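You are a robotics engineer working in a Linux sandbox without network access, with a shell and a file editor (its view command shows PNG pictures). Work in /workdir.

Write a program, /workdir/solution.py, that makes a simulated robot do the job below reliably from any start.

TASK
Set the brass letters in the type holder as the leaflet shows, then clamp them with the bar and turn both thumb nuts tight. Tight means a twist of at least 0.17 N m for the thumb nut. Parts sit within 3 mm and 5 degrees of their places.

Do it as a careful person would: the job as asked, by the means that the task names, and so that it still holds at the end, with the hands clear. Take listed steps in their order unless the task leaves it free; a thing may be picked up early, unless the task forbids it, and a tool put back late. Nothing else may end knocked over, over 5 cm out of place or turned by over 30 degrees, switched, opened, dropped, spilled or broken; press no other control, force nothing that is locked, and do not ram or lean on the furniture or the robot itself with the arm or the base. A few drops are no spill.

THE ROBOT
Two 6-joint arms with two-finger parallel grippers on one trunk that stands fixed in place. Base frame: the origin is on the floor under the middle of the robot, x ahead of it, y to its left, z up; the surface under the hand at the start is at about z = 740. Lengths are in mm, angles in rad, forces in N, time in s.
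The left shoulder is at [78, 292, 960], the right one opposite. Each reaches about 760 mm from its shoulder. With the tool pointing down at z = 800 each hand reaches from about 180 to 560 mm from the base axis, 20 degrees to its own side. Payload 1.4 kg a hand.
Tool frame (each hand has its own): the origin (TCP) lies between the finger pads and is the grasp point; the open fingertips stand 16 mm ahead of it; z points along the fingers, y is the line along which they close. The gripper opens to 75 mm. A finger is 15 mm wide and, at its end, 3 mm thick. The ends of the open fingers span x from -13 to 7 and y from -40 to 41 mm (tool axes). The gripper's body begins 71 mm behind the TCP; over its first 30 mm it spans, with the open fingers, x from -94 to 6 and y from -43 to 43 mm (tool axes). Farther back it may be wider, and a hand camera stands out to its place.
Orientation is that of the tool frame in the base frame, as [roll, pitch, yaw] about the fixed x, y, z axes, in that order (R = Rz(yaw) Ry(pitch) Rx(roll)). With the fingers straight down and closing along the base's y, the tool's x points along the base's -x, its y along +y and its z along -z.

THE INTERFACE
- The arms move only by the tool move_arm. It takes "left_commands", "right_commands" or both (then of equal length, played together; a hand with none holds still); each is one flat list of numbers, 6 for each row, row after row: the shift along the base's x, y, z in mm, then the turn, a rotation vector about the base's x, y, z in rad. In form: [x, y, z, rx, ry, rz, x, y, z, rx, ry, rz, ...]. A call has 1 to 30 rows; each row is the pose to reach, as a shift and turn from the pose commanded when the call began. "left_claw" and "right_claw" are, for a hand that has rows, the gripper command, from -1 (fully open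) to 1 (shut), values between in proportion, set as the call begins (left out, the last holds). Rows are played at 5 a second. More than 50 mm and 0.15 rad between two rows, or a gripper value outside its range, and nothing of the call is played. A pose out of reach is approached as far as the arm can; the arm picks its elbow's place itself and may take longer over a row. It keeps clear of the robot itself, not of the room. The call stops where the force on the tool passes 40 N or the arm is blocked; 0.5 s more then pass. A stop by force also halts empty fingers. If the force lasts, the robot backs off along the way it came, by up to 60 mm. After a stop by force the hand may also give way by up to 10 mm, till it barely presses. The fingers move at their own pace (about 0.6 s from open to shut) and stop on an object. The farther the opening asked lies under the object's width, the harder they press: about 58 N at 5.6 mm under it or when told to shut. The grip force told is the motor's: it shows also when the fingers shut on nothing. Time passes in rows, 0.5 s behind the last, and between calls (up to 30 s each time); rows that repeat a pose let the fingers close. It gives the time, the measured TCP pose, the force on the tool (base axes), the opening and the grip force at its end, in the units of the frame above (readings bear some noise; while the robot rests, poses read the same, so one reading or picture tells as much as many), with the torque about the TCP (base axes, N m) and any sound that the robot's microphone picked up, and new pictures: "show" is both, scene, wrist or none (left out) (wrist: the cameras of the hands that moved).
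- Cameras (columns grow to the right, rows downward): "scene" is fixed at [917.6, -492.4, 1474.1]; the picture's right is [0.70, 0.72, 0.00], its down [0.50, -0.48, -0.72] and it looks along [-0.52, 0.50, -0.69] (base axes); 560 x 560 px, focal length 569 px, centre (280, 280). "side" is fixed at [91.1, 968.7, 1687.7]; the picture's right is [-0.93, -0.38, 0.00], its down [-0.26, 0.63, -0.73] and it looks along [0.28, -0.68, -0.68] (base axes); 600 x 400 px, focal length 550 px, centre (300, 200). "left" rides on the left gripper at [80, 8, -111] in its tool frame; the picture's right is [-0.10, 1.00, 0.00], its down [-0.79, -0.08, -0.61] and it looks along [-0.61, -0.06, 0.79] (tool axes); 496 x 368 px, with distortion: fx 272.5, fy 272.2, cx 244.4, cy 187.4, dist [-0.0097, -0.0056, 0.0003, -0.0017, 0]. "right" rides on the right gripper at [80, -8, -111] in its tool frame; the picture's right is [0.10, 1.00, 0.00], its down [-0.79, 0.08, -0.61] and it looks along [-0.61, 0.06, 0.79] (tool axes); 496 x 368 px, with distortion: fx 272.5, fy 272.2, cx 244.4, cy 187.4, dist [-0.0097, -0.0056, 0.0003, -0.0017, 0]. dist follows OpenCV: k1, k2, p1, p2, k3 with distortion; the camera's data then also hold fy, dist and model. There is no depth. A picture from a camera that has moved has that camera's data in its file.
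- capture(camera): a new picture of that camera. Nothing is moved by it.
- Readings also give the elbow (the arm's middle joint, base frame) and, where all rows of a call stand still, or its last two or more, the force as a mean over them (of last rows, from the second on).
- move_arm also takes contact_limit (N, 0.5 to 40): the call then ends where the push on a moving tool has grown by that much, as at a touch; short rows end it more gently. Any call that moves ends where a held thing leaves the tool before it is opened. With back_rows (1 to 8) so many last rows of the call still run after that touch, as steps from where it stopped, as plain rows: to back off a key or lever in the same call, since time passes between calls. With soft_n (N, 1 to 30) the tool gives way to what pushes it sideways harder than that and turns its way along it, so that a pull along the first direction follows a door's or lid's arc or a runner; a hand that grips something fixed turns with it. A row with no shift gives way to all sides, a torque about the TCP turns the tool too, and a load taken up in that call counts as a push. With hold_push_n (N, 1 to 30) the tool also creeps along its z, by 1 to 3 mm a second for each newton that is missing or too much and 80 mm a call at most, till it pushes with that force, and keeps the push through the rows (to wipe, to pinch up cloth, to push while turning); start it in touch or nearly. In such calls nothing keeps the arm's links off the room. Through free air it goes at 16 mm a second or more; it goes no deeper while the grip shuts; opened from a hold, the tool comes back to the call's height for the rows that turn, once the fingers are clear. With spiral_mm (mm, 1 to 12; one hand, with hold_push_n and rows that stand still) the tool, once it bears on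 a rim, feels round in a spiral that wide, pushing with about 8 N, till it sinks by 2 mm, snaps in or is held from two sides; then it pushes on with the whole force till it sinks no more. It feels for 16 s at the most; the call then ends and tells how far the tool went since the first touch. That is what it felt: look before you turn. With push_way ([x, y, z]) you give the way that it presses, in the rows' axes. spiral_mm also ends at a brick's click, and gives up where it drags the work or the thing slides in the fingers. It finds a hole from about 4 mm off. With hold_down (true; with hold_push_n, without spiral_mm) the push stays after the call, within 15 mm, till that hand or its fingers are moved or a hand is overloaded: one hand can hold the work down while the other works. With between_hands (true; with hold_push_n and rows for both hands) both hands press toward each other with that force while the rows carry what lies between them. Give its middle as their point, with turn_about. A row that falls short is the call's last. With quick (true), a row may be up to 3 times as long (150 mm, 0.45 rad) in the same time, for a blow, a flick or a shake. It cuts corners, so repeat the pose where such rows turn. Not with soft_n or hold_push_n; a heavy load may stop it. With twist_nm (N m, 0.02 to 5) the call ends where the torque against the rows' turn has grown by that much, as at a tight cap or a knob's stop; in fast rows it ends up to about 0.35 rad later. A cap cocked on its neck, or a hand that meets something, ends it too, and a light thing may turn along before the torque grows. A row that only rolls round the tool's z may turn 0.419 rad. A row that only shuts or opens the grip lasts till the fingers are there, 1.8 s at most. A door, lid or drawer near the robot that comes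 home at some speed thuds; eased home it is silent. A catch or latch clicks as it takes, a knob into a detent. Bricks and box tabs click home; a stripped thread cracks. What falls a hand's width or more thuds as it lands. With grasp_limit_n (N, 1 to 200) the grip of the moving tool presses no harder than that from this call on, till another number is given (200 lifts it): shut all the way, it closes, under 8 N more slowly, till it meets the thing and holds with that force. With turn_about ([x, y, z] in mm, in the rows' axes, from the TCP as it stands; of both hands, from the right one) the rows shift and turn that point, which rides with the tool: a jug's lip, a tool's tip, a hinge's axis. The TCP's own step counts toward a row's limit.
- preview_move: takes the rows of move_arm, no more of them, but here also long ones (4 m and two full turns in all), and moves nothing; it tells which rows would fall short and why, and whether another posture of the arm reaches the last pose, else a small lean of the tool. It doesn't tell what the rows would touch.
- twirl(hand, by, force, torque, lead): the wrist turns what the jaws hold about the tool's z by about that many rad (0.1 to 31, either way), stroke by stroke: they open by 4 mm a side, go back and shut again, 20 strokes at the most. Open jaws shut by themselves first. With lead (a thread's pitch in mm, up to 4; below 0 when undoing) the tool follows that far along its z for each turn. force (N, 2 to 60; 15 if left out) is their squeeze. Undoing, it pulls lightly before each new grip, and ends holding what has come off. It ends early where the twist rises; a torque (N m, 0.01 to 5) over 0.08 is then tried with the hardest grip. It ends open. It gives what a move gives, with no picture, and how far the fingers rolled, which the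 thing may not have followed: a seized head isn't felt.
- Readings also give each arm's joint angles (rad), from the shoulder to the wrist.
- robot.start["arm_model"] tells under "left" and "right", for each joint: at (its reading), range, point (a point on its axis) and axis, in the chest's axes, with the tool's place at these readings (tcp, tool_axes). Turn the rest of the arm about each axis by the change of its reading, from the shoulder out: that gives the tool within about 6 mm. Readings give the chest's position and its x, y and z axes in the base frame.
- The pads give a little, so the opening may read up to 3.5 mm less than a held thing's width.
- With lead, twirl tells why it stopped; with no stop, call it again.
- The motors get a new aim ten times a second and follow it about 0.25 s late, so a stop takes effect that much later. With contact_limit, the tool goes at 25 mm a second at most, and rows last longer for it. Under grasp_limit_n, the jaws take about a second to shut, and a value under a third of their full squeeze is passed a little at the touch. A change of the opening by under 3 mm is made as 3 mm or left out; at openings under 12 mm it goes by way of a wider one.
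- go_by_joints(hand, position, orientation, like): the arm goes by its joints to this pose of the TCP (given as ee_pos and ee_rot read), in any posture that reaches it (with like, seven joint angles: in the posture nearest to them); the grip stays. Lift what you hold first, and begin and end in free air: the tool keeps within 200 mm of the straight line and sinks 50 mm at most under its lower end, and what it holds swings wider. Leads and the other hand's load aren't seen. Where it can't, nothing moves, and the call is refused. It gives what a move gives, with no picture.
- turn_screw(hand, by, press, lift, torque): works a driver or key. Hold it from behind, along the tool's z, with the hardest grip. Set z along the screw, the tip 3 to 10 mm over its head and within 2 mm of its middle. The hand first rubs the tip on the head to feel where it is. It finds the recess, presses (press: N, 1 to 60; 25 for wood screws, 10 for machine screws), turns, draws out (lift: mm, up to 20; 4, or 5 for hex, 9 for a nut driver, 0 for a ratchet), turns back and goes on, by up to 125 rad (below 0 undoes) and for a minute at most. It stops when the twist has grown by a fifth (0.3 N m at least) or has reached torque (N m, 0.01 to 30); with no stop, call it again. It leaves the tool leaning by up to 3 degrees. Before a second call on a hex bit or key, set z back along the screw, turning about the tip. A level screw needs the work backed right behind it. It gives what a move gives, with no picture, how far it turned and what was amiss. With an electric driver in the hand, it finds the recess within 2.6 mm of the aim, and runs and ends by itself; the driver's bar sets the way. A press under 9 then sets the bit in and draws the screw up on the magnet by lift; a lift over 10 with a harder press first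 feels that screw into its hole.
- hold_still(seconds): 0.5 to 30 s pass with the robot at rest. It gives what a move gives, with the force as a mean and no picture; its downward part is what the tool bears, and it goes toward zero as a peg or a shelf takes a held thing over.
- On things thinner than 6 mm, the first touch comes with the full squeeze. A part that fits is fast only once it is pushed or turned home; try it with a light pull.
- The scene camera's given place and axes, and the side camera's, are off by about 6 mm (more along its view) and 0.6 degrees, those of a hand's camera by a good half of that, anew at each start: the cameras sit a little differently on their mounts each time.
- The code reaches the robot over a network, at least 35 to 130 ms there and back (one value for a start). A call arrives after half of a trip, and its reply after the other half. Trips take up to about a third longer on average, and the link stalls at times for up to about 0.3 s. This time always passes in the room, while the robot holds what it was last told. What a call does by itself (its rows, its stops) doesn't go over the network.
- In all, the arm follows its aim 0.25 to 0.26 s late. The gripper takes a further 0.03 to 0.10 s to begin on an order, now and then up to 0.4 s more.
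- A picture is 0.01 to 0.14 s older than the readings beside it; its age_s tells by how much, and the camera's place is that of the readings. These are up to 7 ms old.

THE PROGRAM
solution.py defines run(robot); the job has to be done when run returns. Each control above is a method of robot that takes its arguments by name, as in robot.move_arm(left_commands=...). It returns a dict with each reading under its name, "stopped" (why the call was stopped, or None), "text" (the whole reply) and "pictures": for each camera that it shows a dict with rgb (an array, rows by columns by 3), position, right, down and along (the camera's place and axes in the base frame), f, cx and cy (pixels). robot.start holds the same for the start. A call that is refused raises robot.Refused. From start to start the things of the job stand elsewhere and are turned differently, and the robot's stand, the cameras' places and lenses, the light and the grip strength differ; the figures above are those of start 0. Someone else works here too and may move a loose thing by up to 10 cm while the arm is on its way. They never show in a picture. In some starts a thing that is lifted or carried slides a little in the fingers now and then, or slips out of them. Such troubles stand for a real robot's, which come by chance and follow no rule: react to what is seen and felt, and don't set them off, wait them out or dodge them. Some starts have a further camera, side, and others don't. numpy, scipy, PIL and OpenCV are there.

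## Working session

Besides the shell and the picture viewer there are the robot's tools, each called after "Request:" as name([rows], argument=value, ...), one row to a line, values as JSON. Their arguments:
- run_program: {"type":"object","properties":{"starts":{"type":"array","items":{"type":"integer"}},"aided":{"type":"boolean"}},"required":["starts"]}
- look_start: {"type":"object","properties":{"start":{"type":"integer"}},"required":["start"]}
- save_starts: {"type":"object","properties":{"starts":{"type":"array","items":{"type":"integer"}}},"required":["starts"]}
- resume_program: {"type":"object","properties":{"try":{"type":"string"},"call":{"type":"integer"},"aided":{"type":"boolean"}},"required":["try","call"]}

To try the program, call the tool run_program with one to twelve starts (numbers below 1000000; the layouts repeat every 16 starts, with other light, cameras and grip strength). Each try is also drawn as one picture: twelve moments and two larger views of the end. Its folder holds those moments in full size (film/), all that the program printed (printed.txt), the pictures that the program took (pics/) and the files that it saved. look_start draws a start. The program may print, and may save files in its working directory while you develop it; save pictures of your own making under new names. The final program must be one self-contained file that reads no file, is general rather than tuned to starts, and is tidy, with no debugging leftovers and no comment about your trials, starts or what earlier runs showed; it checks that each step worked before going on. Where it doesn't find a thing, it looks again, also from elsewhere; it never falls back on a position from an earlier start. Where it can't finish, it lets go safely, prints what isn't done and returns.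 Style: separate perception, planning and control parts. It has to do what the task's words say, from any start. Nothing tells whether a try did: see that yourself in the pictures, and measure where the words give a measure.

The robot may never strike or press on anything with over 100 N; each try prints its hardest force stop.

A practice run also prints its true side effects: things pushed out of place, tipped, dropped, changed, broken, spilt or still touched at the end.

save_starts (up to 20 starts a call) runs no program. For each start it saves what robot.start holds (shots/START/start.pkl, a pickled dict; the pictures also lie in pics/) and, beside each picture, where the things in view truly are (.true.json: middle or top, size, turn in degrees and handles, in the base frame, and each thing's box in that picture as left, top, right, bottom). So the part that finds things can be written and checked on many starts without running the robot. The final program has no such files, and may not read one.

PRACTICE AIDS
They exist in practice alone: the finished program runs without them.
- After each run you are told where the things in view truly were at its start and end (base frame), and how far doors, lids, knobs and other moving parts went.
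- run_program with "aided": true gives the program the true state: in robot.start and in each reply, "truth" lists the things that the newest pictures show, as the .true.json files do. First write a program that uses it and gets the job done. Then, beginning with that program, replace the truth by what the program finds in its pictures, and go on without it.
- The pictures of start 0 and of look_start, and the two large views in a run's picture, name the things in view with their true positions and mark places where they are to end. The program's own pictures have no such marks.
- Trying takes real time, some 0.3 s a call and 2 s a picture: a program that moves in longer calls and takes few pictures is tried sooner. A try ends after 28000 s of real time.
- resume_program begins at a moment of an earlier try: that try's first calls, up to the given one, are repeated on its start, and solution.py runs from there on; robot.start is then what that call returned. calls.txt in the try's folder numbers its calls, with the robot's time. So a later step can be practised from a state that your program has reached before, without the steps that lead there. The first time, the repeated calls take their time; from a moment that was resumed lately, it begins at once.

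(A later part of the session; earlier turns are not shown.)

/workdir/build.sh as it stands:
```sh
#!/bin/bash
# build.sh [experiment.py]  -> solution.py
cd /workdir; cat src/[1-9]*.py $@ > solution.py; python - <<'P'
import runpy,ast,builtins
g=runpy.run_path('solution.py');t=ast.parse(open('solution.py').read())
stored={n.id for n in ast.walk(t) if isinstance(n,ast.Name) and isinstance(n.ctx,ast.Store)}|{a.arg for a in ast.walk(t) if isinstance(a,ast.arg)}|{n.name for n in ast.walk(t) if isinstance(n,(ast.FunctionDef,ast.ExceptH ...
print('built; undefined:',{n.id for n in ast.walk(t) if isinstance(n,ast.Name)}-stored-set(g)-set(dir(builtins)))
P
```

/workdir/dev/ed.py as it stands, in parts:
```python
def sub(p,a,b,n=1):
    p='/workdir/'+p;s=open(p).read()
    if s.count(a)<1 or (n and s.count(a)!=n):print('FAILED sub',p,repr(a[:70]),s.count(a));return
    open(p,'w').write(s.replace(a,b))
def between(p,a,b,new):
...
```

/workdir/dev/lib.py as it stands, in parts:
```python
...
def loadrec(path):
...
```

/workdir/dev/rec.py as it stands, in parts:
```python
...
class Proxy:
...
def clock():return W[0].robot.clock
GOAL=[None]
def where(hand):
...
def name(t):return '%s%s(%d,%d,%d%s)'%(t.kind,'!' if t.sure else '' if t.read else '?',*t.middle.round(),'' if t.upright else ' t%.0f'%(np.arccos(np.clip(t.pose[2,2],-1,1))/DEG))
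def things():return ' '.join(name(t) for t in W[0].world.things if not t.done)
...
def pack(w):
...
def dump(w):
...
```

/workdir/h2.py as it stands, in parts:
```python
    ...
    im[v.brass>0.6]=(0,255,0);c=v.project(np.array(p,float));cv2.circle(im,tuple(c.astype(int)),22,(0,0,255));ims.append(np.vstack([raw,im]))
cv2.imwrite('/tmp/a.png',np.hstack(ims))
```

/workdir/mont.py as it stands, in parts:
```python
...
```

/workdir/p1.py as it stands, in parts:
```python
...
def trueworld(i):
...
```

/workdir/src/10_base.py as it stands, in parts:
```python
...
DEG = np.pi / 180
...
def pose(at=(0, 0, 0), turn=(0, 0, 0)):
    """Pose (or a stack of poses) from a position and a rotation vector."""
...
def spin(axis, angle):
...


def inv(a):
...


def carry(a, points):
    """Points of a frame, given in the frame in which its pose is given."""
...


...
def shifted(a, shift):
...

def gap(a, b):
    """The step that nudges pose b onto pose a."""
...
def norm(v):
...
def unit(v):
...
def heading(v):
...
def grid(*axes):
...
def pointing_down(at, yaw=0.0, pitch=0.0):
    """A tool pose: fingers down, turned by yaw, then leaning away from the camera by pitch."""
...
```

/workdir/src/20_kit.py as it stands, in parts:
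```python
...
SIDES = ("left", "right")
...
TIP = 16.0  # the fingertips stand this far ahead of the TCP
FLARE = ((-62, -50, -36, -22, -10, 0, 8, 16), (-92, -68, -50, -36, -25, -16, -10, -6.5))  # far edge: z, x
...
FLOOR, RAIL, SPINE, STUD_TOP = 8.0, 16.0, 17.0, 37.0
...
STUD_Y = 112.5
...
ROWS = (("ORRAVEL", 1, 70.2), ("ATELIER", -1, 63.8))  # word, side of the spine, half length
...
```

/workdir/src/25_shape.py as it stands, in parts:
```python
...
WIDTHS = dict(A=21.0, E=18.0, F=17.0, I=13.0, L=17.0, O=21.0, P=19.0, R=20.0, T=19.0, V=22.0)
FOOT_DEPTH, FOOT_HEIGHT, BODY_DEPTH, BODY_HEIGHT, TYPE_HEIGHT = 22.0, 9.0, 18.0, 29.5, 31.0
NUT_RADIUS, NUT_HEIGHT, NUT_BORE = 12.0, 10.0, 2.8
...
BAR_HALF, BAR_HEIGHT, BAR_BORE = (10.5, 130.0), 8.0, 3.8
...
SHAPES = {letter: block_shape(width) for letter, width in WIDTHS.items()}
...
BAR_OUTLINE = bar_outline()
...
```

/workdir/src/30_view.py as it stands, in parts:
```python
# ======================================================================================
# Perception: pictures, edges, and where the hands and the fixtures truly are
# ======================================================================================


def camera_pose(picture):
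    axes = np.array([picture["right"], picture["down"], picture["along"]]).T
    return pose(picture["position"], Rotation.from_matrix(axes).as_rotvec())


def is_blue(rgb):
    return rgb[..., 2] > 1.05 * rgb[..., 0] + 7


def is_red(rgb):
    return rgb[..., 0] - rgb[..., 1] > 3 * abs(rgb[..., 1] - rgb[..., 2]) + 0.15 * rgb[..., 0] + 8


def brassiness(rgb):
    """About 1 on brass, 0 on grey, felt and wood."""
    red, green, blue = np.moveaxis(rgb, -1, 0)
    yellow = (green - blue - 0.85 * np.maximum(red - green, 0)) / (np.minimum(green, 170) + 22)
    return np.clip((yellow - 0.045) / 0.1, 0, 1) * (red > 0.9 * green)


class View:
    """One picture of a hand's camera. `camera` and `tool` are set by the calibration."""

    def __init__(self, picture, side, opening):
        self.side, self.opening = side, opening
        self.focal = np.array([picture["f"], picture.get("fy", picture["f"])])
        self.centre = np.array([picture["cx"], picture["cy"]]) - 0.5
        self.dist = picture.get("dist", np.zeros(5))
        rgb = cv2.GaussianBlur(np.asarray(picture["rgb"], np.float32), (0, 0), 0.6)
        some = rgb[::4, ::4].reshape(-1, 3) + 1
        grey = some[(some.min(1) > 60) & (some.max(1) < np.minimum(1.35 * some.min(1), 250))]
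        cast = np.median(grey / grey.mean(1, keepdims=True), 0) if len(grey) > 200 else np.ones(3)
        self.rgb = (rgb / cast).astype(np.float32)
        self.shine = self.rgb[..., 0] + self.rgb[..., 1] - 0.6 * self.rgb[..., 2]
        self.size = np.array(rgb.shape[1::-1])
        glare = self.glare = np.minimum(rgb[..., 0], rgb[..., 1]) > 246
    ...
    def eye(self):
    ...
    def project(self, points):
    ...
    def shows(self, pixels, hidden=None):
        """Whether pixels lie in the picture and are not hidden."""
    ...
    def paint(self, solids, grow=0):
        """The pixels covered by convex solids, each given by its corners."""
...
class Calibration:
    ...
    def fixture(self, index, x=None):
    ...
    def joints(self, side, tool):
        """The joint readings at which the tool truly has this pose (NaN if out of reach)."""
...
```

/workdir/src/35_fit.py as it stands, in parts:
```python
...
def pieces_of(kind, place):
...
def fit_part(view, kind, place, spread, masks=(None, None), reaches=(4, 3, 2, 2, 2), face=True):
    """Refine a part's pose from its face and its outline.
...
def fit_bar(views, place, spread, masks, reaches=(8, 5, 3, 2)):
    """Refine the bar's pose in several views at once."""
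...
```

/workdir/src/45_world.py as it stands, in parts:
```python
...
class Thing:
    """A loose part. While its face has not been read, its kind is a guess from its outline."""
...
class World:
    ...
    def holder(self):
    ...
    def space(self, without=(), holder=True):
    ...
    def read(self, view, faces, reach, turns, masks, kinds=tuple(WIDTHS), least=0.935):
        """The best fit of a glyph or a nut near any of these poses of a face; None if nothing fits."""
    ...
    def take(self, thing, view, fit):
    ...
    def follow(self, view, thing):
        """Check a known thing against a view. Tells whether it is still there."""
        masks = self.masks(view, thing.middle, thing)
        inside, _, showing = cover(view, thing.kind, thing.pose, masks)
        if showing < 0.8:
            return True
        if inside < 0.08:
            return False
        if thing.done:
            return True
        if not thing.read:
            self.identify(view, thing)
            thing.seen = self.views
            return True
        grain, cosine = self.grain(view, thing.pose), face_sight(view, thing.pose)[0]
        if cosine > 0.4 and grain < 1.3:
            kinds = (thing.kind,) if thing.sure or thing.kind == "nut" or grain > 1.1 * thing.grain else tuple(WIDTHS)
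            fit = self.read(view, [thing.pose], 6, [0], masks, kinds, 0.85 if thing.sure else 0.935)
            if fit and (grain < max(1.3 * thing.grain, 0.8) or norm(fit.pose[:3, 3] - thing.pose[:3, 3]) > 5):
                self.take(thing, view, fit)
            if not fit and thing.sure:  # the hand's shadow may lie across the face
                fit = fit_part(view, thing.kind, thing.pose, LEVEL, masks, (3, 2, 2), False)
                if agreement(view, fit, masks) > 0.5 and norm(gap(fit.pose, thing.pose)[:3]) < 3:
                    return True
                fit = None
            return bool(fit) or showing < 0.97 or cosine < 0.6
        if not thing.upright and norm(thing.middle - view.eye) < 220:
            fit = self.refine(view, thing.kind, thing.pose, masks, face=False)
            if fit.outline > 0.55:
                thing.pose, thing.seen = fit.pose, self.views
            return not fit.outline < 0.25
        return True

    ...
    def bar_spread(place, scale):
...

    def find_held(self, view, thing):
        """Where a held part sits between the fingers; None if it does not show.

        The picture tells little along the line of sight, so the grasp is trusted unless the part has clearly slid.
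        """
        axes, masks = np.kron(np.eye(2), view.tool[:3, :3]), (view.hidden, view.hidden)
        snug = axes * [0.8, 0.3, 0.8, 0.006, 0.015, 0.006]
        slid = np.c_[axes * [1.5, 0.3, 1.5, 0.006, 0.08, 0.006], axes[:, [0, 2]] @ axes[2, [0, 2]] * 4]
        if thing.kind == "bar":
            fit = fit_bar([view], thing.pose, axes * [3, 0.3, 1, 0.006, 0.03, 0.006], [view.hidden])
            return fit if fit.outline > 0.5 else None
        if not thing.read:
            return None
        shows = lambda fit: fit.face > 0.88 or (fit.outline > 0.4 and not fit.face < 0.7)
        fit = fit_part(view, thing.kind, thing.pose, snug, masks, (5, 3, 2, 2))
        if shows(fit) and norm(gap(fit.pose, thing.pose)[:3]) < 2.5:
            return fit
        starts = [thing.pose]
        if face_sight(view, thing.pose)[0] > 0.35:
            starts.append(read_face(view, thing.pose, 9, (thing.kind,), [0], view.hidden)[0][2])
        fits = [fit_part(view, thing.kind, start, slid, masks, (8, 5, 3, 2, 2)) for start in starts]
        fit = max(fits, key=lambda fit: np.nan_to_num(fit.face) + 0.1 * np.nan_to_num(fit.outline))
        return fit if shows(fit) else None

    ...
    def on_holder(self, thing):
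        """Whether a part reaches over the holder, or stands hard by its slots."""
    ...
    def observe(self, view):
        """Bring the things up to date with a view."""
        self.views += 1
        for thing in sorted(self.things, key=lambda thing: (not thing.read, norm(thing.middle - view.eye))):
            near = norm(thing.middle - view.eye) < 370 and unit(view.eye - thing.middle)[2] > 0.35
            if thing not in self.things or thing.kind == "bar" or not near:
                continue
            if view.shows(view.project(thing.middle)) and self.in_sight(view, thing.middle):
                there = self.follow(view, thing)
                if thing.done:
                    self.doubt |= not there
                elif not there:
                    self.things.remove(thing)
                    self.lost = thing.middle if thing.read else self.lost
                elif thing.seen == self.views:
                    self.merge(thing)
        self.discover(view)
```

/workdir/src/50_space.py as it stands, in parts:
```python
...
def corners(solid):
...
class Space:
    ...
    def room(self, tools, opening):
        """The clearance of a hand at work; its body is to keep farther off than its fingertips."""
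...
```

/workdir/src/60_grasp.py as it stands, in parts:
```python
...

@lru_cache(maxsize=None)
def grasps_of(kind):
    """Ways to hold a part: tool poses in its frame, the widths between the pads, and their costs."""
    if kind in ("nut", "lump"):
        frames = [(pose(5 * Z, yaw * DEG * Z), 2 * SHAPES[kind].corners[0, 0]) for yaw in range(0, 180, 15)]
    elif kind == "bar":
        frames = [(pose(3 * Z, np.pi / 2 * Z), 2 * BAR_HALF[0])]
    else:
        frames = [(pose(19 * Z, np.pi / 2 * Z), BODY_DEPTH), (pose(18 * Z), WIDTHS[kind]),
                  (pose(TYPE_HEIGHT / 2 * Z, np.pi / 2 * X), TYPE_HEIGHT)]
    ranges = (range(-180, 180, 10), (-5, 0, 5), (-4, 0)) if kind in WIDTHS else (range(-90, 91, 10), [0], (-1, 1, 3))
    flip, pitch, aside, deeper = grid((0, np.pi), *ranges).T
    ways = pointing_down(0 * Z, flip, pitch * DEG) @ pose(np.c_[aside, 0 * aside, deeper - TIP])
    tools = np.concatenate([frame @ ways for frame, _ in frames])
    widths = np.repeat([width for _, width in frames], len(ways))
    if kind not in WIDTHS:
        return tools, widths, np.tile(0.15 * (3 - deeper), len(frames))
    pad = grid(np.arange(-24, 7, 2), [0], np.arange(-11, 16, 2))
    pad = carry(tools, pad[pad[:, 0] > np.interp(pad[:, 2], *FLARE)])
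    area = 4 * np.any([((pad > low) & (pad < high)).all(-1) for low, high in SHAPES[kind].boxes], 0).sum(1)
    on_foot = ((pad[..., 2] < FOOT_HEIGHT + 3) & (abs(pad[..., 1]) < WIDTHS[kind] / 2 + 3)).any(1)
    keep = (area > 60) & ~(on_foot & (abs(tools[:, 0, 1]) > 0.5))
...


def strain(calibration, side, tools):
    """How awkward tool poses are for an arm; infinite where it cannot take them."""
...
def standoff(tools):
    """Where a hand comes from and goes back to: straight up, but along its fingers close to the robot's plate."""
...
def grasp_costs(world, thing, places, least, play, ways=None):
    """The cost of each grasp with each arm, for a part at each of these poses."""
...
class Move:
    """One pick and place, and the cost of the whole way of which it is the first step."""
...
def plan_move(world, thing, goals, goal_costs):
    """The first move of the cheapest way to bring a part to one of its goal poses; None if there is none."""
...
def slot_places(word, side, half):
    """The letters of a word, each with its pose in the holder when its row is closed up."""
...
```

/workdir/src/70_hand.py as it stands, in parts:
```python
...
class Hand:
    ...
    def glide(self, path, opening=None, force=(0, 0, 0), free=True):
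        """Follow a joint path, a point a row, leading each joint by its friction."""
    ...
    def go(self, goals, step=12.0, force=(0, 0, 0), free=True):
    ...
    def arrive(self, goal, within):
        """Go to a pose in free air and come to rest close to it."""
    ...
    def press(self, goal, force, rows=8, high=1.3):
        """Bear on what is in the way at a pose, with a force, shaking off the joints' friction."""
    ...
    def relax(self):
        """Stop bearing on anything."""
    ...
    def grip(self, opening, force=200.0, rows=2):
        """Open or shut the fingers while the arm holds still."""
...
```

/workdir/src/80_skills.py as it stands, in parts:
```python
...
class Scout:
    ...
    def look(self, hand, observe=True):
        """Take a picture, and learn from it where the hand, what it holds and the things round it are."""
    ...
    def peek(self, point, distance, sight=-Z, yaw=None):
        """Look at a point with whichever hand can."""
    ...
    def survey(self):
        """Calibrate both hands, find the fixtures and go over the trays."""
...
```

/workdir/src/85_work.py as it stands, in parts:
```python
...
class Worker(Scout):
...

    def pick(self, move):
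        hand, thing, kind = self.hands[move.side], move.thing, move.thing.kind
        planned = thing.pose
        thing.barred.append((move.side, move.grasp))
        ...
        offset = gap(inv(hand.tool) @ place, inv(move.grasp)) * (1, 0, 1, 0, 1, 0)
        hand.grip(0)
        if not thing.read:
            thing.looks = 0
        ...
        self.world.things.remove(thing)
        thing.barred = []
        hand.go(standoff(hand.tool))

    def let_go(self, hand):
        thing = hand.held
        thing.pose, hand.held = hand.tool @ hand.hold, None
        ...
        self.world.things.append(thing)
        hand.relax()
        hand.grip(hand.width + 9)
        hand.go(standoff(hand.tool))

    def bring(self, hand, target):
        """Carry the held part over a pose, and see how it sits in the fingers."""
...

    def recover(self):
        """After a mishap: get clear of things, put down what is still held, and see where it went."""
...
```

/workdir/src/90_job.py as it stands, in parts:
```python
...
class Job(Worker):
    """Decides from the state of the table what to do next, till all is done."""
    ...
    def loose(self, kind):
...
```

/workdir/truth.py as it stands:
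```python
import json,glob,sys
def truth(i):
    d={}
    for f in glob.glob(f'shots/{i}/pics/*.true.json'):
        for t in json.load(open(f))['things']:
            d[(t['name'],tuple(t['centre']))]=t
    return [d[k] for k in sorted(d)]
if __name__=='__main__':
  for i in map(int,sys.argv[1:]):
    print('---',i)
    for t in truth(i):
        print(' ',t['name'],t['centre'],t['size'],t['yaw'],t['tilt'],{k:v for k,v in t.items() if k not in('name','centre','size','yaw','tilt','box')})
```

```bash
cd /workdir && cat > /tmp/e.py <<'E'
import sys;sys.path.insert(0,'dev')
from ed import sub,between
V='src/30_view.py';W='src/45_world.py';R='src/55_route.py';G='src/60_grasp.py';K='src/85_work.py';J='src/90_job.py';H='src/70_hand.py'
between(W,'            fit = self.read(view, [thing.pose], 6, [0], masks, kinds','            return bool(fit) or showing','''            fit = self.read(view, [thing.pose], 6, [0], masks, kinds, 0.68 if thing.sure else 0.935)  # shadows dull it
            better = grain < max(1.3 * thing.grain, 0.8)
            if fit and fit.face > 0.85 and (better or norm(fit.pose[:3, 3] - thing.pose[:3, 3]) > 5):
                self.take(thing, view, fit)
''')
sub(W,'''        masks = self.masks(view, thing.middle, thing)
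        fit = fit_part(view, thing.kind, thing.pose, np.diag([4, 4, 1.5, 0.01, 0.01, 0.08]), masks, (3, 2, 2), thing.read)
        return fit.pose if fit.face > 0.9 or fit.outline > 0.5 else thing.pose
''','''        if thing.kind == "bar":
            return thing.pose
        masks = self.masks(view, thing.middle, thing)
        fit = fit_part(view, thing.kind, thing.pose, np.diag([4, 4, 1.5, 0.01, 0.01, 0.08]), masks, (3, 2, 2), thing.read)
        return fit.pose if fit.face > 0.8 or fit.outline > 0.5 else thing.pose
''')
sub(W,'''    def find_held(self, view, thing):''','''    def follow_bar(self, view, bar):
        """Check the bar against a view. Tells whether it is still there."""
        mask = view.hidden | view.paint([piece for thing in self.things if thing is not bar and thing.middle[2] > bar.middle[2]
                                         for piece in pieces_of(thing.kind, thing.pose)], 1)
        if view.shows(view.project(carry(bar.pose, BAR_OUTLINE.points)), mask).mean() < 0.35:
            return True
        fit = fit_bar([view], bar.pose, self.bar_spread(bar.pose, 1.0) * [1, 1, 0.5, 0.3, 1, 1], [mask])
        if fit.outline > 0.6:
            bar.pose = fit.pose
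        return not fit.outline < 0.4

    def find_held(self, view, thing):''')
sub(W,'''            if thing not in self.things or thing.kind == "bar" or not near:
''','''            if thing not in self.things or not near or thing.kind == "bar" and (thing.done or self.on_holder(thing)):
''')
sub(W,'''                there = self.follow(view, thing)
''','''                there = self.follow_bar(view, thing) if thing.kind == "bar" else self.follow(view, thing)
''')
between(G,'@lru_cache(maxsize=None)\ndef grasps_of','    pad = carry(tools, pad[','''def pad_points(step, low):
    """Points on the inner face of a finger."""
    points = grid(np.arange(6, -25, -step), [0], np.arange(15, low, -step))
    return points[points[:, 0] > np.interp(points[:, 2], *FLARE)]


def pinches(height, rise, pitches):
    """Tool poses that take a flat thing at the origin from above, the fingers ending at a rise; and their costs."""
    tools = pointing_down(0 * Z, 0.0, np.multiply(pitches, DEG))
    pad = carry(tools, pad_points(1.0, 0))
    lowest = pad[..., 2].min(1) - 1
    bearing = pad[..., 2] - lowest[:, None] < height - rise
    middle = (pad[..., 0] * bearing).sum(1) / bearing.sum(1)
    return shifted(tools, np.c_[-middle, 0 * middle, rise - lowest]), (35 / bearing.sum(1)) ** 2


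NUT_PINCHES = pinches(NUT_HEIGHT, 2.7, range(-90, 91, 10))
BAR_PINCHES = pinches(BAR_HEIGHT, 1.2, range(-55, 56, 5))


@lru_cache(maxsize=None)
def grasps_of(kind):
    """Ways to hold a part: tool poses in its frame, the widths between the pads, and their costs."""
    if kind not in WIDTHS:
        (ways, effort), yaws = (BAR_PINCHES, (-90, 90)) if kind == "bar" else (NUT_PINCHES, range(0, 360, 15))
        tools = (spin(Z, np.multiply(yaws, DEG))[:, None] @ ways).reshape(-1, 4, 4)
        return tools, np.full(len(tools), 2 * SHAPES[kind].corners[:, 0].max()), np.tile(effort, len(yaws))
    frames = [(pose(19 * Z, np.pi / 2 * Z), BODY_DEPTH), (pose(18 * Z), WIDTHS[kind]),
              (pose(TYPE_HEIGHT / 2 * Z, np.pi / 2 * X), TYPE_HEIGHT)]
    flip, pitch, aside, deeper = grid((0, np.pi), range(-180, 180, 10), (-5, 0, 5), (-4, 0)).T
    ways = pointing_down(0 * Z, flip, pitch * DEG) @ pose(np.c_[aside, 0 * aside, deeper - TIP])
    tools = np.concatenate([frame @ ways for frame, _ in frames])
    widths = np.repeat([width for _, width in frames], len(ways))
''')
sub(G,'    pad = carry(tools, pad[pad[:, 0] > np.interp(pad[:, 2], *FLARE)])','    pad = carry(tools, pad_points(2.0, -12))')
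open('/workdir/'+G,'a').write('''
# ======================================================================================
# Planning: the bar and the nuts
# ======================================================================================

STUDS = np.array([[0, -STUD_Y, 0], [0, STUD_Y, 0]])
BAR_DROP = 2.5  # the fingers do not fit between the rows, so the bar is let go this far over the studs


def bar_between(near, far):
    """The bar's pose in the holder with its holes over two points."""
    along = unit(far - near) * np.sign(far[1] - near[1])
    across = unit(np.cross(along, Z))
    place = pose(near + STUD_Y * unit(far - near))
    place[:3, :3] = np.c_[across, along, np.cross(across, along)]
    return place


def plan_bar(world, bar):
    """The move that brings the bar, held at its middle, over the studs."""
    goals = world.holder @ pose((STUD_TOP + BAR_DROP) * Z) @ spin(Z, np.array([0, np.pi]))
    return plan_move(world, bar, goals, grasp_costs(world, bar, goals, 0.5, 8.0))


def plan_bar_end(world, bar, end, goal):
    """A move that takes the bar beyond the rows, by the hole over one stud, and brings it down to a goal."""
    ways, widths, effort = grasps_of("bar")
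    hole = np.sign(bar.pose[1, 1]) * STUDS[end]
    spots = np.outer([0.86, 0.9, 0.95, 1.0], hole) + 0.8 * Z
    grasps = (pose(spots)[:, None] @ ways).reshape(-1, 4, 4)
    effort = (effort + norm(spots - hole)[:, None] / 200).ravel()
    goal = goal @ spin(Z, np.pi * (bar.pose[1, 1] < 0))
    costs = grasp_costs(world, bar, [bar.pose, goal], 0.3, 8.0, (grasps, np.resize(widths, len(grasps)))).max(0) + effort
    for side, grasp in bar.barred:
        costs[SIDES.index(side), norm(gap(grasps, grasp)[:, 3:]) < 3 * DEG] += 1
    arm, k = np.unravel_index(np.argmin(costs), costs.shape)
    return Move(bar, SIDES[arm], grasps[k], widths[0], 8.0, goal, True, costs[arm, k]) if np.isfinite(costs.min()) else None


@dataclass
class Stroke:
    """A clockwise turn of a nut on its stud: the hold, the yaw at which it begins, and its angle."""

    side: str
    stud: np.ndarray
    pinch: np.ndarray
    yaw: float
    angle: float
    cost: float

    def tool(self, height, turned=0.0):
        """The tool's pose with the nut's underside at this height over the holder's base."""
        return shifted(self.stud, np.multiply.outer(height, Z)) @ spin(Z, self.yaw - np.asarray(turned)) @ self.pinch


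def plan_strokes(world, end, without):
    """For each arm, and each way to pinch a nut, the longest stroke on a stud."""
    stud, step = world.holder @ pose(STUDS[end]), 10 * DEG
    ways, effort = NUT_PINCHES
    heights = pose(np.outer([SPINE + BAR_HEIGHT + 1, STUD_TOP], Z))
    tools = stud @ heights[:, None, None] @ spin(Z, -step * np.arange(36)) @ ways[:, None]
    upright = ways[:, 2, 2] < -np.cos(45 * DEG)
    free = np.zeros(tools.shape[1:3], bool)
    free[upright] = world.space(without).room(tools[:, upright], 2 * NUT_RADIUS + 10).min(0) > 1.5
    strokes = []
    for side in SIDES:
        costs = np.where(free, strain(world.calibration, side, tools).max(0), np.inf)
        starts = strain(world.calibration, side, standoff(tools[1]))
        worst = np.maximum.accumulate([np.roll(costs, -k, 1) for k in range(19)])[3:]
        worst = np.maximum(worst, starts) + 9 / np.arange(3, 19)[:, None, None]
        best = [np.unravel_index(np.argmin(worst[:, way]), worst[:, way].shape) for way in range(len(ways))]
        strokes.append([Stroke(side, stud, ways[way], -step * first, step * (steps + 3),
                               worst[steps, way, first] + effort[way] + 1 + ways[way, 2, 2])
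                        for way, (steps, first) in enumerate(best)])
    return strokes


def plan_nut(world, nut, end):
    """The next move toward having a nut in the fingers at the start of a stroke, and that stroke."""
    strokes, grasps = plan_strokes(world, end, [nut]), grasps_of("nut")[0]
    costs = np.array([np.resize([stroke.cost for stroke in row], len(grasps)) for row in strokes])
    move = plan_move(world, nut, strokes[0][0].stud[None], (costs - min(costs.min(), 9))[None])
    if not move:
        return None, None
    row = strokes[SIDES.index(move.side)]
    return move, row[np.argmin(norm(gap(grasps, move.grasp))) % len(row)]
''')
E
python /tmp/e.py && cat p1.py | head -40
```

```text
exec(open('dev/lib.py').read())
def trueworld(i):
    st=pickle.load(open(f'shots/{i}/start.pkl','rb'));w=World(st);T=truth(i);H=[t for t in T if 'holder' in t['name']][0]['centre']
    c=w.calibration;c.add_fixture(0,[H[0],H[1],0]);c.add_fixture(1,[H[0]-30,H[1]+290,0]);c.add_fixture(2,[H[0]-30,H[1]-290,0])
    for t in T:
        if 'letter' in t['name']:
            k=t['name'].split()[1].upper();rest={0:0,90:1,96:3}.get(t['tilt'],0)
            turn=spin(Z,(t['yaw']+90)*DEG)@RESTS[rest]
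            w.things.append(Thing(k,resting(k,turn,t['centre'],w.grounds(np.array(t['centre']))[0]),True))
    w.things.append(Thing('bar',c.fixture(2)@pose((0,-75,16),np.pi/2*Z),True))
    return w
if __name__=='__main__':
  for i in map(int,sys.argv[1:]):
    w=trueworld(i);out=[];t0=time.time();n=0
    for letter,place in slot_places(*ROWS[0])+slot_places(*ROWS[1]):
        s=letter+':'
        for k in range(5):
            P=[plan_letter(w,t,place) for t in w.things if t.kind==letter and not t.done];P=[p for p in P if p]
            if not P:s+='NONE';break
            m=min(P,key=lambda m:m.cost);G=m.grasp;n+=1
            tl=lambda P:np.arccos(np.clip(-(P@G)[2,2],-1,1))/DEG
            s+='%s%.0f>%.0f(%.1f)'%(m.side[0],tl(m.thing.pose),tl(m.target),m.cost) if k==0 else ' %s%.0f>%.0f'%(m.side[0],tl(m.thing.pose),tl(m.target))
            m.thing.pose=m.target
            if not m.last:
                R=m.target.copy();R[:3,3]=0;ups=RESTS[:,2,:3]@R[:3,:3].T;up=ups[np.argmax(ups[:,2])];ax=np.cross(up,Z);R=spin(unit(ax),np.arcsin(norm(ax)))@R
                m.thing.pose=resting(letter,R,m.thing.middle,w.grounds(m.thing.middle)[0])
            if m.last:m.thing.done=True;break
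        out.append(s)
    print(i,w.holder[:2,3],n,'%.0fs'%(time.time()-t0),' | '.join(out),flush=True)
```

```bash
cd /workdir && cat > /tmp/e.py <<'E'
import sys;sys.path.insert(0,'dev')
from ed import sub,between
V='src/30_view.py';W='src/45_world.py';R='src/55_route.py';G='src/60_grasp.py';K='src/85_work.py';J='src/90_job.py';H='src/70_hand.py'
sub(K,'''    def pick(self, move):
        hand, thing''','''    def take_hold(self, move, force=200.0):
        hand, thing''')
sub(K,'''        hand.grip(0)
        if not thing.read''','''        hand.grip(0, force)
        if not thing.read''')
sub(K,'''        thing.barred = []
        hand.go(standoff(hand.tool))

    def let_go(self, hand):
''','''        return hand

    def pick(self, move):
        hand = self.take_hold(move)
        move.thing.barred = []
        hand.go(standoff(hand.tool))

    def let_go(self, hand, bearing=True):
''')
sub(K,'''        hand.relax()
        hand.grip(hand.width + 9)
''','''        if bearing:
            hand.relax()
        hand.grip(hand.width + 9)
''')
sub(K,'''    def recover(self):''','''    def lay_bar(self, hand, goal):
        """Bring the held bar over the studs and let it go just above them."""
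        self.bring(hand, goal)
        hand.arrive(shifted(goal @ inv(hand.hold), 9 * Z), 2.0)
        self.look(hand, False)
        hand.arrive(goal @ inv(hand.hold), 1.0)
        self.let_go(hand, False)

    def recover(self):''')
E
python /tmp/e.py && cat > p4.py <<'E'
exec(open('p1.py').read().split("if __name__")[0])
for i in map(int,sys.argv[1:]):
    w=trueworld(i);t0=time.time();bar=w.things[-1]
    w.things=[t for t in w.things if t.kind in('F','P','bar')]+[Thing(k,w.holder@p,True,done=True) for k,p in slot_places(*ROWS[0])+slot_places(*ROWS[1])]
    tl=lambda T:np.arccos(np.clip(-T[2,2],-1,1))/DEG*np.sign(T[2,0])
    m=plan_bar(w,bar);s='%d %s bar '%(i,w.holder[:2,3].astype(int))+('%s%.0f(%.1f)'%(m.side[0],tl(m.grasp),m.cost) if m else 'NONE')
    bar.pose=w.holder@pose(STUD_TOP*Z)
    for end in (0,1):
        m=plan_bar_end(w,bar,end,w.holder@pose(SPINE*Z));s+=' end '+('%s%.0f y%.0f(%.1f)'%(m.side[0],tl(m.grasp),m.grasp[1,3],m.cost) if m else 'NONE')
    bar.pose=w.holder@pose(SPINE*Z)
    for end in (0,1):
        k=min(sum(plan_strokes(w,end,[]),[]),key=lambda k:k.cost);s+=' | %s%.0f %.0f+%.0f(%.1f)'%(k.side[0],tl(k.pinch),k.yaw/DEG,k.angle/DEG,k.cost)
        nut=Thing('nut',w.calibration.fixture(2)@pose((100*end-40,20,8)),True);w.things.append(nut)
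        m,k=plan_nut(w,nut,end);s+=' nut '+('%s%.0f %.0f %s(%.1f)'%(m.side[0],tl(m.grasp),k.angle/DEG,'last' if m.last else 'via',m.cost) if m else 'NONE');w.things.pop()
    print(s,'%.0fs'%(time.time()-t0),flush=True)
E
OMP_NUM_THREADS=1 python p4.py $(seq 0 15)
```

```text
0 [480  -5] bar r-15(1.6) end r-0 y-113(0.5) end l-0 y113(0.5) | r-0 -230+180(0.7) nut r-0 180 last(1.3) | l-0 -280+180(0.7) nut r-40 100 last(2.9) 2s
1 [380 -55] bar r-0(1.4) end r-0 y-113(0.4) end l-0 y113(0.4) | r-0 -250+180(0.6) nut r-0 180 last(1.3) | l-0 -310+180(0.6) nut r-10 180 last(1.5) 1s
2 [530  -5] bar r-35(2.1) end r5 y-113(0.5) end l5 y113(0.5) | r-10 -260+180(0.9) nut r-10 180 last(1.4) | l-10 -310+180(0.9) nut r-40 60 last(3.2) 2s
3 [380  -5] bar r-0(1.4) end r-0 y-113(0.4) end l-0 y113(0.4) | r-0 -240+180(0.6) nut r-0 180 last(1.3) | l-0 -300+180(0.6) nut r-20 150 last(2.0) 1s
4 [530  -5] bar r-35(2.1) end r5 y-113(0.5) end l5 y113(0.5) | r-10 -260+180(0.9) nut r-10 180 last(1.4) | l-10 -310+180(0.9) nut r-40 60 last(3.2) 2s
5 [ 480 -105] bar r-5(1.4) end r-0 y-113(0.4) end l-15 y115(0.6) | r-0 -250+180(0.6) nut r-0 180 last(1.3) | l-20 -320+160(1.0) nut r-20 140 last(1.6) 1s
6 [530  -5] bar r-35(2.1) end r5 y-113(0.5) end l5 y113(0.5) | r-10 -260+180(0.9) nut r-10 180 last(1.4) | l-10 -310+180(0.9) nut r-40 60 last(3.2) 2s
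7 [430  -5] bar r-5(1.5) end r-0 y-113(0.4) end l-0 y113(0.4) | r-0 -240+180(0.6) nut r-0 180 last(1.3) | l-0 -290+180(0.6) nut r-30 110 last(2.5) 0s
8 [ 530 -155] bar r-10(1.6) end r-0 y-112(0.4) end r15 y111(0.7) | r-10 -270+180(0.7) nut r-0 180 last(1.4) | r-30 -270+130(1.3) nut r-20 120 last(1.6) 1s
9 [ 380 -155] bar r-0(1.4) end r-0 y-113(0.4) end r-0 y112(0.4) | r-0 -260+180(0.6) nut r-0 180 last(1.3) | r-0 -230+180(0.6) nut r-0 180 last(1.3) 1s
10 [ 430 -105] bar r-0(1.4) end r-0 y-113(0.4) end l-5 y114(0.5) | r-0 -260+180(0.6) nut r-0 180 last(1.3) | l-10 -310+180(0.7) nut r-10 180 last(1.4) 1s
11 [ 430 -105] bar r-0(1.4) end r-0 y-113(0.4) end l-5 y114(0.5) | r-0 -260+180(0.6) nut r-0 180 last(1.3) | l-10 -310+180(0.7) nut r-10 180 last(1.4) 1s
12 [380 -55] bar r-0(1.4) end r-0 y-113(0.4) end l-0 y113(0.4) | r-0 -250+180(0.6) nut r-0 180 last(1.3) | l-0 -310+180(0.6) nut r-10 180 last(1.5) 1s
13 [380 -55] bar r-0(1.4) end r-0 y-113(0.4) end l-0 y113(0.4) | r-0 -250+180(0.6) nut r-0 180 last(1.3) | l-0 -310+180(0.6) nut r-10 180 last(1.5) 1s
14 [480  -5] bar r-15(1.6) end r-0 y-113(0.5) end l-0 y113(0.5) | r-0 -230+180(0.7) nut r-0 180 last(1.3) | l-0 -280+180(0.7) nut r-40 100 last(2.9) 2s
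15 [ 430 -105] bar r-0(1.4) end r-0 y-113(0.4) end l-5 y114(0.5) | r-0 -260+180(0.6) nut r-0 180 last(1.3) | l-10 -310+180(0.7) nut r-10 180 last(1.4) 1s
```

```bash
cd /workdir && cat >> dev/rec.py <<'E'
def state(hand,ref=None,tag=''):
    H=W[0].world.holder;r=hand.reply;s=hand.side;p=inv(H)@hand.tool@(hand.hold if hand.held else np.eye(4))
    lag=gap(hand.aim,hand.chain.tool(hand.q+hand.SAG))
    print('    %-8s t%.0f p%s yaw %.1f F%s M%s lag%s %s op%.1f g%.0f %s'%(tag,clock(),p[:3,3],heading(p[:3,0])/DEG,np.array(r[s+'_force']),r[s+'_ft_torque'],lag[:3],lag[3:]/DEG,hand.opening,r[s+'_grip_force'],r.get('sound') or ''))
E
cat > e5.py <<'E'
from dataclasses import replace
def barpics(w):
    for y,d,sight in ((0,250,(0.3,0,-1)),(-100,170,(0.2,0.2,-1)),(100,170,(0.2,-0.2,-1)),(0,230,(0.8,0,-1))):
        w.peek(carry(w.world.holder,(0,y,30)),d,sight)
def nuttest(w):
    nut=w.loose('nut')[0];move,k=plan_nut(w.world,nut,0);print(name(nut),move.side,move.last,k.yaw/DEG,k.angle/DEG)
    w.pick(move);hand=w.hands[move.side]
    goal=k.tool(STUD_TOP)@inv(move.grasp);w.bring(hand,goal)
    hand.arrive(shifted(goal@inv(hand.hold),6*Z),0.8);w.look(hand,False);state(hand,tag='hover')
    print('CALL',w.robot.n);STATES[w.robot.n]=pack(w)
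    k=replace(k,pinch=k.pinch@inv(move.grasp)@inv(hand.hold))
    hand.arrive(k.tool(STUD_TOP+3),0.7);state(hand,tag='near')
    hand.go(k.tool(STUD_TOP-2),2.0,(0,0,-1),False);state(hand,tag='down')
    hand.press(k.tool(STUD_TOP-2),(0,0,-2),12,1.55);state(hand,tag='press');w.look(hand,False)
    for n in range(8):
        h=(inv(k.stud)@hand.tool@hand.hold)[2,3]
        for part in np.array_split(np.linspace(0,k.angle,25)[1:],2):
            hand.glide(hand.joints(k.tool(h,part)),force=(0,0,-2),free=False);state(hand,tag='turn%d'%n)
        print(hand.reply['text'][-150:].replace('\n',' ')) if n==0 else 0
        h=(inv(k.stud)@hand.tool@hand.hold)[2,3]
        hand.relax();hand.grip(34);v=w.look(hand,False)
        hand.glide(hand.joints(k.tool(h,np.linspace(k.angle,0,25)[1:])))
        hand.grip(0,20.0);state(hand,tag='grip')
    hand.grip(34);hand.held=None;hand.go(standoff(hand.tool));w.peek(carry(k.stud,30*Z),150,(0.7,0,-1))
def run(robot):
    w=Job(Proxy(robot))
    try:
        w.survey();VERBOSE[0]=True;print(things());STATES[w.robot.n]=pack(w)
        if abs(w.world.holder[1,3]+55)<25:nuttest(w)
        else:
            bar=w.loose('bar')[0];move=plan_bar(w.world,bar);w.pick(move);hand=w.hands[move.side];state(hand,tag='lifted')
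            GOAL[0]=move.target;w.lay_bar(hand,move.target);GOAL[0]=None;barpics(w)
    except Exception:traceback.print_exc()
    finally:dump(w)
E
./build.sh dev/rec.py e5.py
```

```text
built; undefined: set()
```

Request:
run_program(starts=[1,7])

```text
start 1: the program ran to its end; ended at 194 s after 115 calls; force stops 0; side effects: none; picture: runs/019_start1/film.png
truly, at the start (base frame, mm): type holder middle [380.0, -55.0, 758.0], turned -90.0 degrees; letter o block middle [264.0, 304.0, 763.0], turned 100.0 degrees; letter r block middle [449.0, 175.0, 763.0], turned -152.0 degrees; letter r block middle [447.0, -270.0, 763.0], turned -90.0 degrees; letter a block middle [496.0, 355.0, 755.0], turned 179.0 degrees; letter v block middle [252.0, -270.0, 763.0], turned -90.0 degrees; letter e block middle [173.0, 232.0, 749.0], turned -37.0 degrees; letter l block middle [309.0, 152.0, 763.0], turned 141.0 degrees; letter a block middle [235.0, 191.0, 763.0], turned 39.0 degrees; letter t block middle [181.0, -336.0, 755.0], turned -50.0 degrees; letter e block middle [343.0, 341.0, 763.0], turned 161.0 degrees; letter l block middle [214.0, 155.0, 763.0], turned -99.0 degrees; letter i block middle [208.0, 300.0, 763.0], turned 179.0 degrees; letter e block middle [344.0, 219.0, 763.0], turned -101.0 degrees; letter r block middle [382.0, -270.0, 763.0], turned -90.0 degrees; clamp bar middle [350.0, -420.0, 760.0], turned 0.0 degrees
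truly, at the end (base frame, mm): type holder middle [380.0, -55.0, 758.0], turned -90.0 degrees; letter o block middle [264.0, 304.0, 763.0], turned 100.0 degrees; letter r block middle [449.0, 175.0, 763.0], turned -152.0 degrees; letter r block middle [447.0, -270.0, 763.0], turned -90.0 degrees; letter a block middle [496.0, 355.0, 755.0], turned 179.0 degrees; letter v block middle [252.0, -270.0, 763.0], turned -90.0 degrees; letter e block middle [173.0, 232.0, 749.0], turned -37.0 degrees; letter l block middle [309.0, 152.0, 763.0], turned 141.0 degrees; letter a block middle [235.0, 191.0, 763.0], turned 39.0 degrees; letter t block middle [181.0, -336.0, 755.0], turned -50.0 degrees; letter e block middle [343.0, 341.0, 763.0], turned 161.0 degrees; letter l block middle [214.0, 155.0, 763.0], turned -99.0 degrees; letter i block middle [208.0, 300.0, 763.0], turned 179.0 degrees; letter e block middle [344.0, 219.0, 763.0], turned -101.0 degrees; letter r block middle [382.0, -270.0, 763.0], turned -90.0 degrees; clamp bar middle [350.0, -420.0, 760.0], turned 0.0 degrees
  inspect lump?(170,238,753)  [t104 c73]
  inspect T?(180,232,750 t90)  [t120 c76]
  inspect T?(180,231,750 t90)  [t128 c80]
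  inspect lump?(302,-453,761)  [t178 c109]
F!(383,168,763) E(351,218,763) P!(254,236,763) R!(456,174,763) O!(271,303,763) E!(351,341,763) A(504,354,755) A!(242,191,763) L(316,151,763) I!(215,300,763) nut?(190,233,752 t90) L!(221,154,763) bar(352,-422,763) R!(388,-271,763) R!(453,-272,763) nut!(299,-470,767 t20) nut(460,-357,753) V!(258,-271,763) T(186,-337,755)
nut!(299,-470,767 t20) right True -249.99999999999997 180.0
  pick nut!(299,-470,767 t20) right w24 cost 1.2 last  [t188 c112]
     look #35 r t194 n38 jump [ 0.4  0.3 -0.1]
Traceback (most recent call last):
  File "solution.py", line 2487, in run
    if abs(w.world.holder[1,3]+55)<25:nuttest(w)
                                      ~~~~~~~^^^
  File "solution.py", line 2465, in nuttest
    w.pick(move);hand=w.hands[move.side]
    ~~~~~~^^^^^^
  File "solution.py", line 2419, in g
    try:return f(self,*a,**k)
               ~^^^^^^^^^^^^^
  File "solution.py", line 2115, in pick
    hand = self.take_hold(move)
  File "solution.py", line 2092, in take_hold
    raise Interrupted(f"the {kind} is not as it was")
<run_path>.Interrupted: the nut is not as it was
END t194 call 115 mishaps 0 rows ['', ''] F!(383,168,763) E(351,218,763) P!(254,236,763) R!(456,174,763) O!(271,303,763) E!(351,341,763) A(504,354,755) A!(242,191,763) L(316,151,763) I!(215,300,763) nut?(190,233,752 t90) L!(221,154,763) bar(352,-420,762) R!(388,-271,763) R!(453,-272,763) nut(460,-357,753) V!(258,-271,763) T(186,-337,755) nut!(298,-463,757 t18)

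start 7: the program ran to its end; ended at 249 s after 147 calls; force stops 0; side effects: none; picture: runs/019_start7/film.png
truly, at the start (base frame, mm): type holder middle [430.0, -5.0, 758.0], turned -90.0 degrees; letter o block middle [503.0, 325.0, 763.0], turned 155.0 degrees; letter r block middle [259.0, 225.0, 763.0], turned 160.0 degrees; letter r block middle [498.0, -220.0, 763.0], turned -90.0 degrees; letter a block middle [214.0, 372.0, 750.0], turned -90.0 degrees; letter v block middle [303.0, -220.0, 763.0], turned -90.0 degrees; letter e block middle [531.0, 224.0, 763.0], turned 56.0 degrees; letter l block middle [389.0, 248.0, 763.0], turned -43.0 degrees; letter a block middle [571.0, 308.0, 750.0], turned 87.0 degrees; letter t block middle [368.0, -220.0, 763.0], turned -90.0 degrees; letter e block middle [455.0, 384.0, 763.0], turned -146.0 degrees; letter l block middle [463.0, 287.0, 763.0], turned 177.0 degrees; letter i block middle [390.0, 378.0, 763.0], turned 104.0 degrees; letter e block middle [423.0, 287.0, 763.0], turned 77.0 degrees; letter r block middle [433.0, -220.0, 763.0], turned -90.0 degrees; clamp bar middle [400.0, -370.0, 760.0], turned 0.0 degrees
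truly, at the end (base frame, mm): type holder middle [430.0, -5.0, 758.0], turned -90.0 degrees; letter o block middle [503.0, 325.0, 763.0], turned 155.0 degrees; letter r block middle [259.0, 225.0, 763.0], turned 160.0 degrees; letter r block middle [498.0, -220.0, 763.0], turned -90.0 degrees; letter a block middle [214.0, 372.0, 750.0], turned -90.0 degrees; letter v block middle [303.0, -220.0, 763.0], turned -90.0 degrees; letter e block middle [531.0, 224.0, 763.0], turned 56.0 degrees; letter l block middle [389.0, 248.0, 763.0], turned -43.0 degrees; letter a block middle [571.0, 308.0, 750.0], turned 87.0 degrees; letter t block middle [368.0, -220.0, 763.0], turned -90.0 degrees; letter e block middle [455.0, 384.0, 763.0], turned -146.0 degrees; letter l block middle [463.0, 287.0, 763.0], turned 177.0 degrees; letter i block middle [390.0, 378.0, 763.0], turned 104.0 degrees; letter e block middle [423.0, 287.0, 763.0], turned 77.0 degrees; letter r block middle [433.0, -220.0, 763.0], turned -90.0 degrees; clamp bar middle [429.0, -3.0, 781.0], turned 90.0 degrees
  inspect lump?(575,304,753)  [t99 c70]
  inspect lump?(221,369,753)  [t117 c73]
  inspect T?(580,305,750 t90)  [t124 c76]
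  inspect V?(221,368,750 t96)  [t130 c79]
  inspect T?(579,305,750 t90)  [t138 c82]
  inspect V?(222,368,750 t96)  [t148 c86]
L!(397,244,763) F(441,216,763) E(431,283,763) L!(471,284,763) I!(399,375,763) E!(539,221,763) O!(511,322,763) E!(462,381,763) V?(580,306,751 t90) P!(310,281,763) V?(222,368,750 t96) R!(267,221,763) bar(409,-372,763) T!(377,-224,763) R(442,-224,763) R!(507,-224,763) nut(447,-261,753) nut(537,-282,753) V!(312,-224,763)
  pick bar(409,-372,763) right w21 cost 1.3 last  [t189 c114]
     look #36 r t197 n35 jump [-0.8  0.5 -0.1]
    lifted   t207 p[ -33.3 -365.3   64. ] yaw 89.9 F[ 0.3 -0.7 -3.9] M[0.05, 0.06, 0.03] lag[ 2.  -0.8  6.5] [-0.1 -0.9 -0. ] op20.7 g51 
     look #37 r t212 n122 jump [-1.   0.1 -1. ] held [-1.7 -0.1 -0.2 -0.   1.2 -0. ] fnan o0.78
       go      [-2.3  0.3  8.3] [-0.3  0.6  0.1] F[-0.7 -1.7 -3.6]
     look #38 r t220 n140 jump [ 0.7 -0.   0.7] held [ 1.9 -0.1  2.   0.  -1.7 -0. ] fnan o0.88
       go      [-0.7 -0.3 -0.3] [-0.1  0.3  0. ] F[-2.7 -2.3 -3.4]
     look #39 r t229 n221 jump [-0.2 -0.2  0.5]
     look #40 r t233 n181 jump [ 1.8  0.1 -0.3]
     look #41 l t245 n172 jump [ 0.1 -1.2 -1. ]
     look #42 l t249 n163 jump [0.1 0.5 1.1]
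END t249 call 147 mishaps 0 rows ['', ''] L!(397,244,763) F(441,216,763) E(431,283,763) L!(471,284,763) I!(399,375,763) E!(539,221,763) O!(511,322,763) E!(462,381,763) V?(580,306,751 t90) P!(310,281,763) V?(222,368,750 t96) R!(267,221,763) T!(377,-224,763) R(442,-224,763) R!(507,-224,763) nut(447,-260,753) nut(537,-282,753) V!(312,-224,763) bar(439,-9,783)
```

```bash
cd /workdir && cat > vr.py <<'E'
exec(open('dev/lib.py').read())
# vr.py run n,n cols scale : raw pictures
run=sys.argv[1];ns=list(map(int,sys.argv[2].split(',')));cols=int(sys.argv[3]) if len(sys.argv)>3 else 3;S=float(sys.argv[4]) if len(sys.argv)>4 else 1
R=loadrec('runs/'+run)['rec'];ims=[]
for n in ns:
    im=cv2.resize(cv2.imdecode(R[n]['png'],1)[:,:,::-1],None,fx=S,fy=S,interpolation=cv2.INTER_CUBIC)
    if len(sys.argv)>5:x,y,w,h=(np.array(list(map(int,sys.argv[5].split(','))))*S).astype(int);im=im[y:y+h,x:x+w]
    im=np.ascontiguousarray(im);cv2.putText(im,'#%d'%n,(2,14),0,.5,(0,255,0));ims.append(im)
while len(ims)%cols:ims.append(0*ims[0])
cv2.imwrite('/tmp/a.png',np.vstack([np.hstack(ims[i:i+cols]) for i in range(0,len(ims),cols)]))
E
python vr.py 019_start1 34,35 2 1.5 && cp /tmp/a.png /tmp/b.png && python vr.py 019_start7 37,38,39,40,41,42 3 1
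```

```text
(no output)
```

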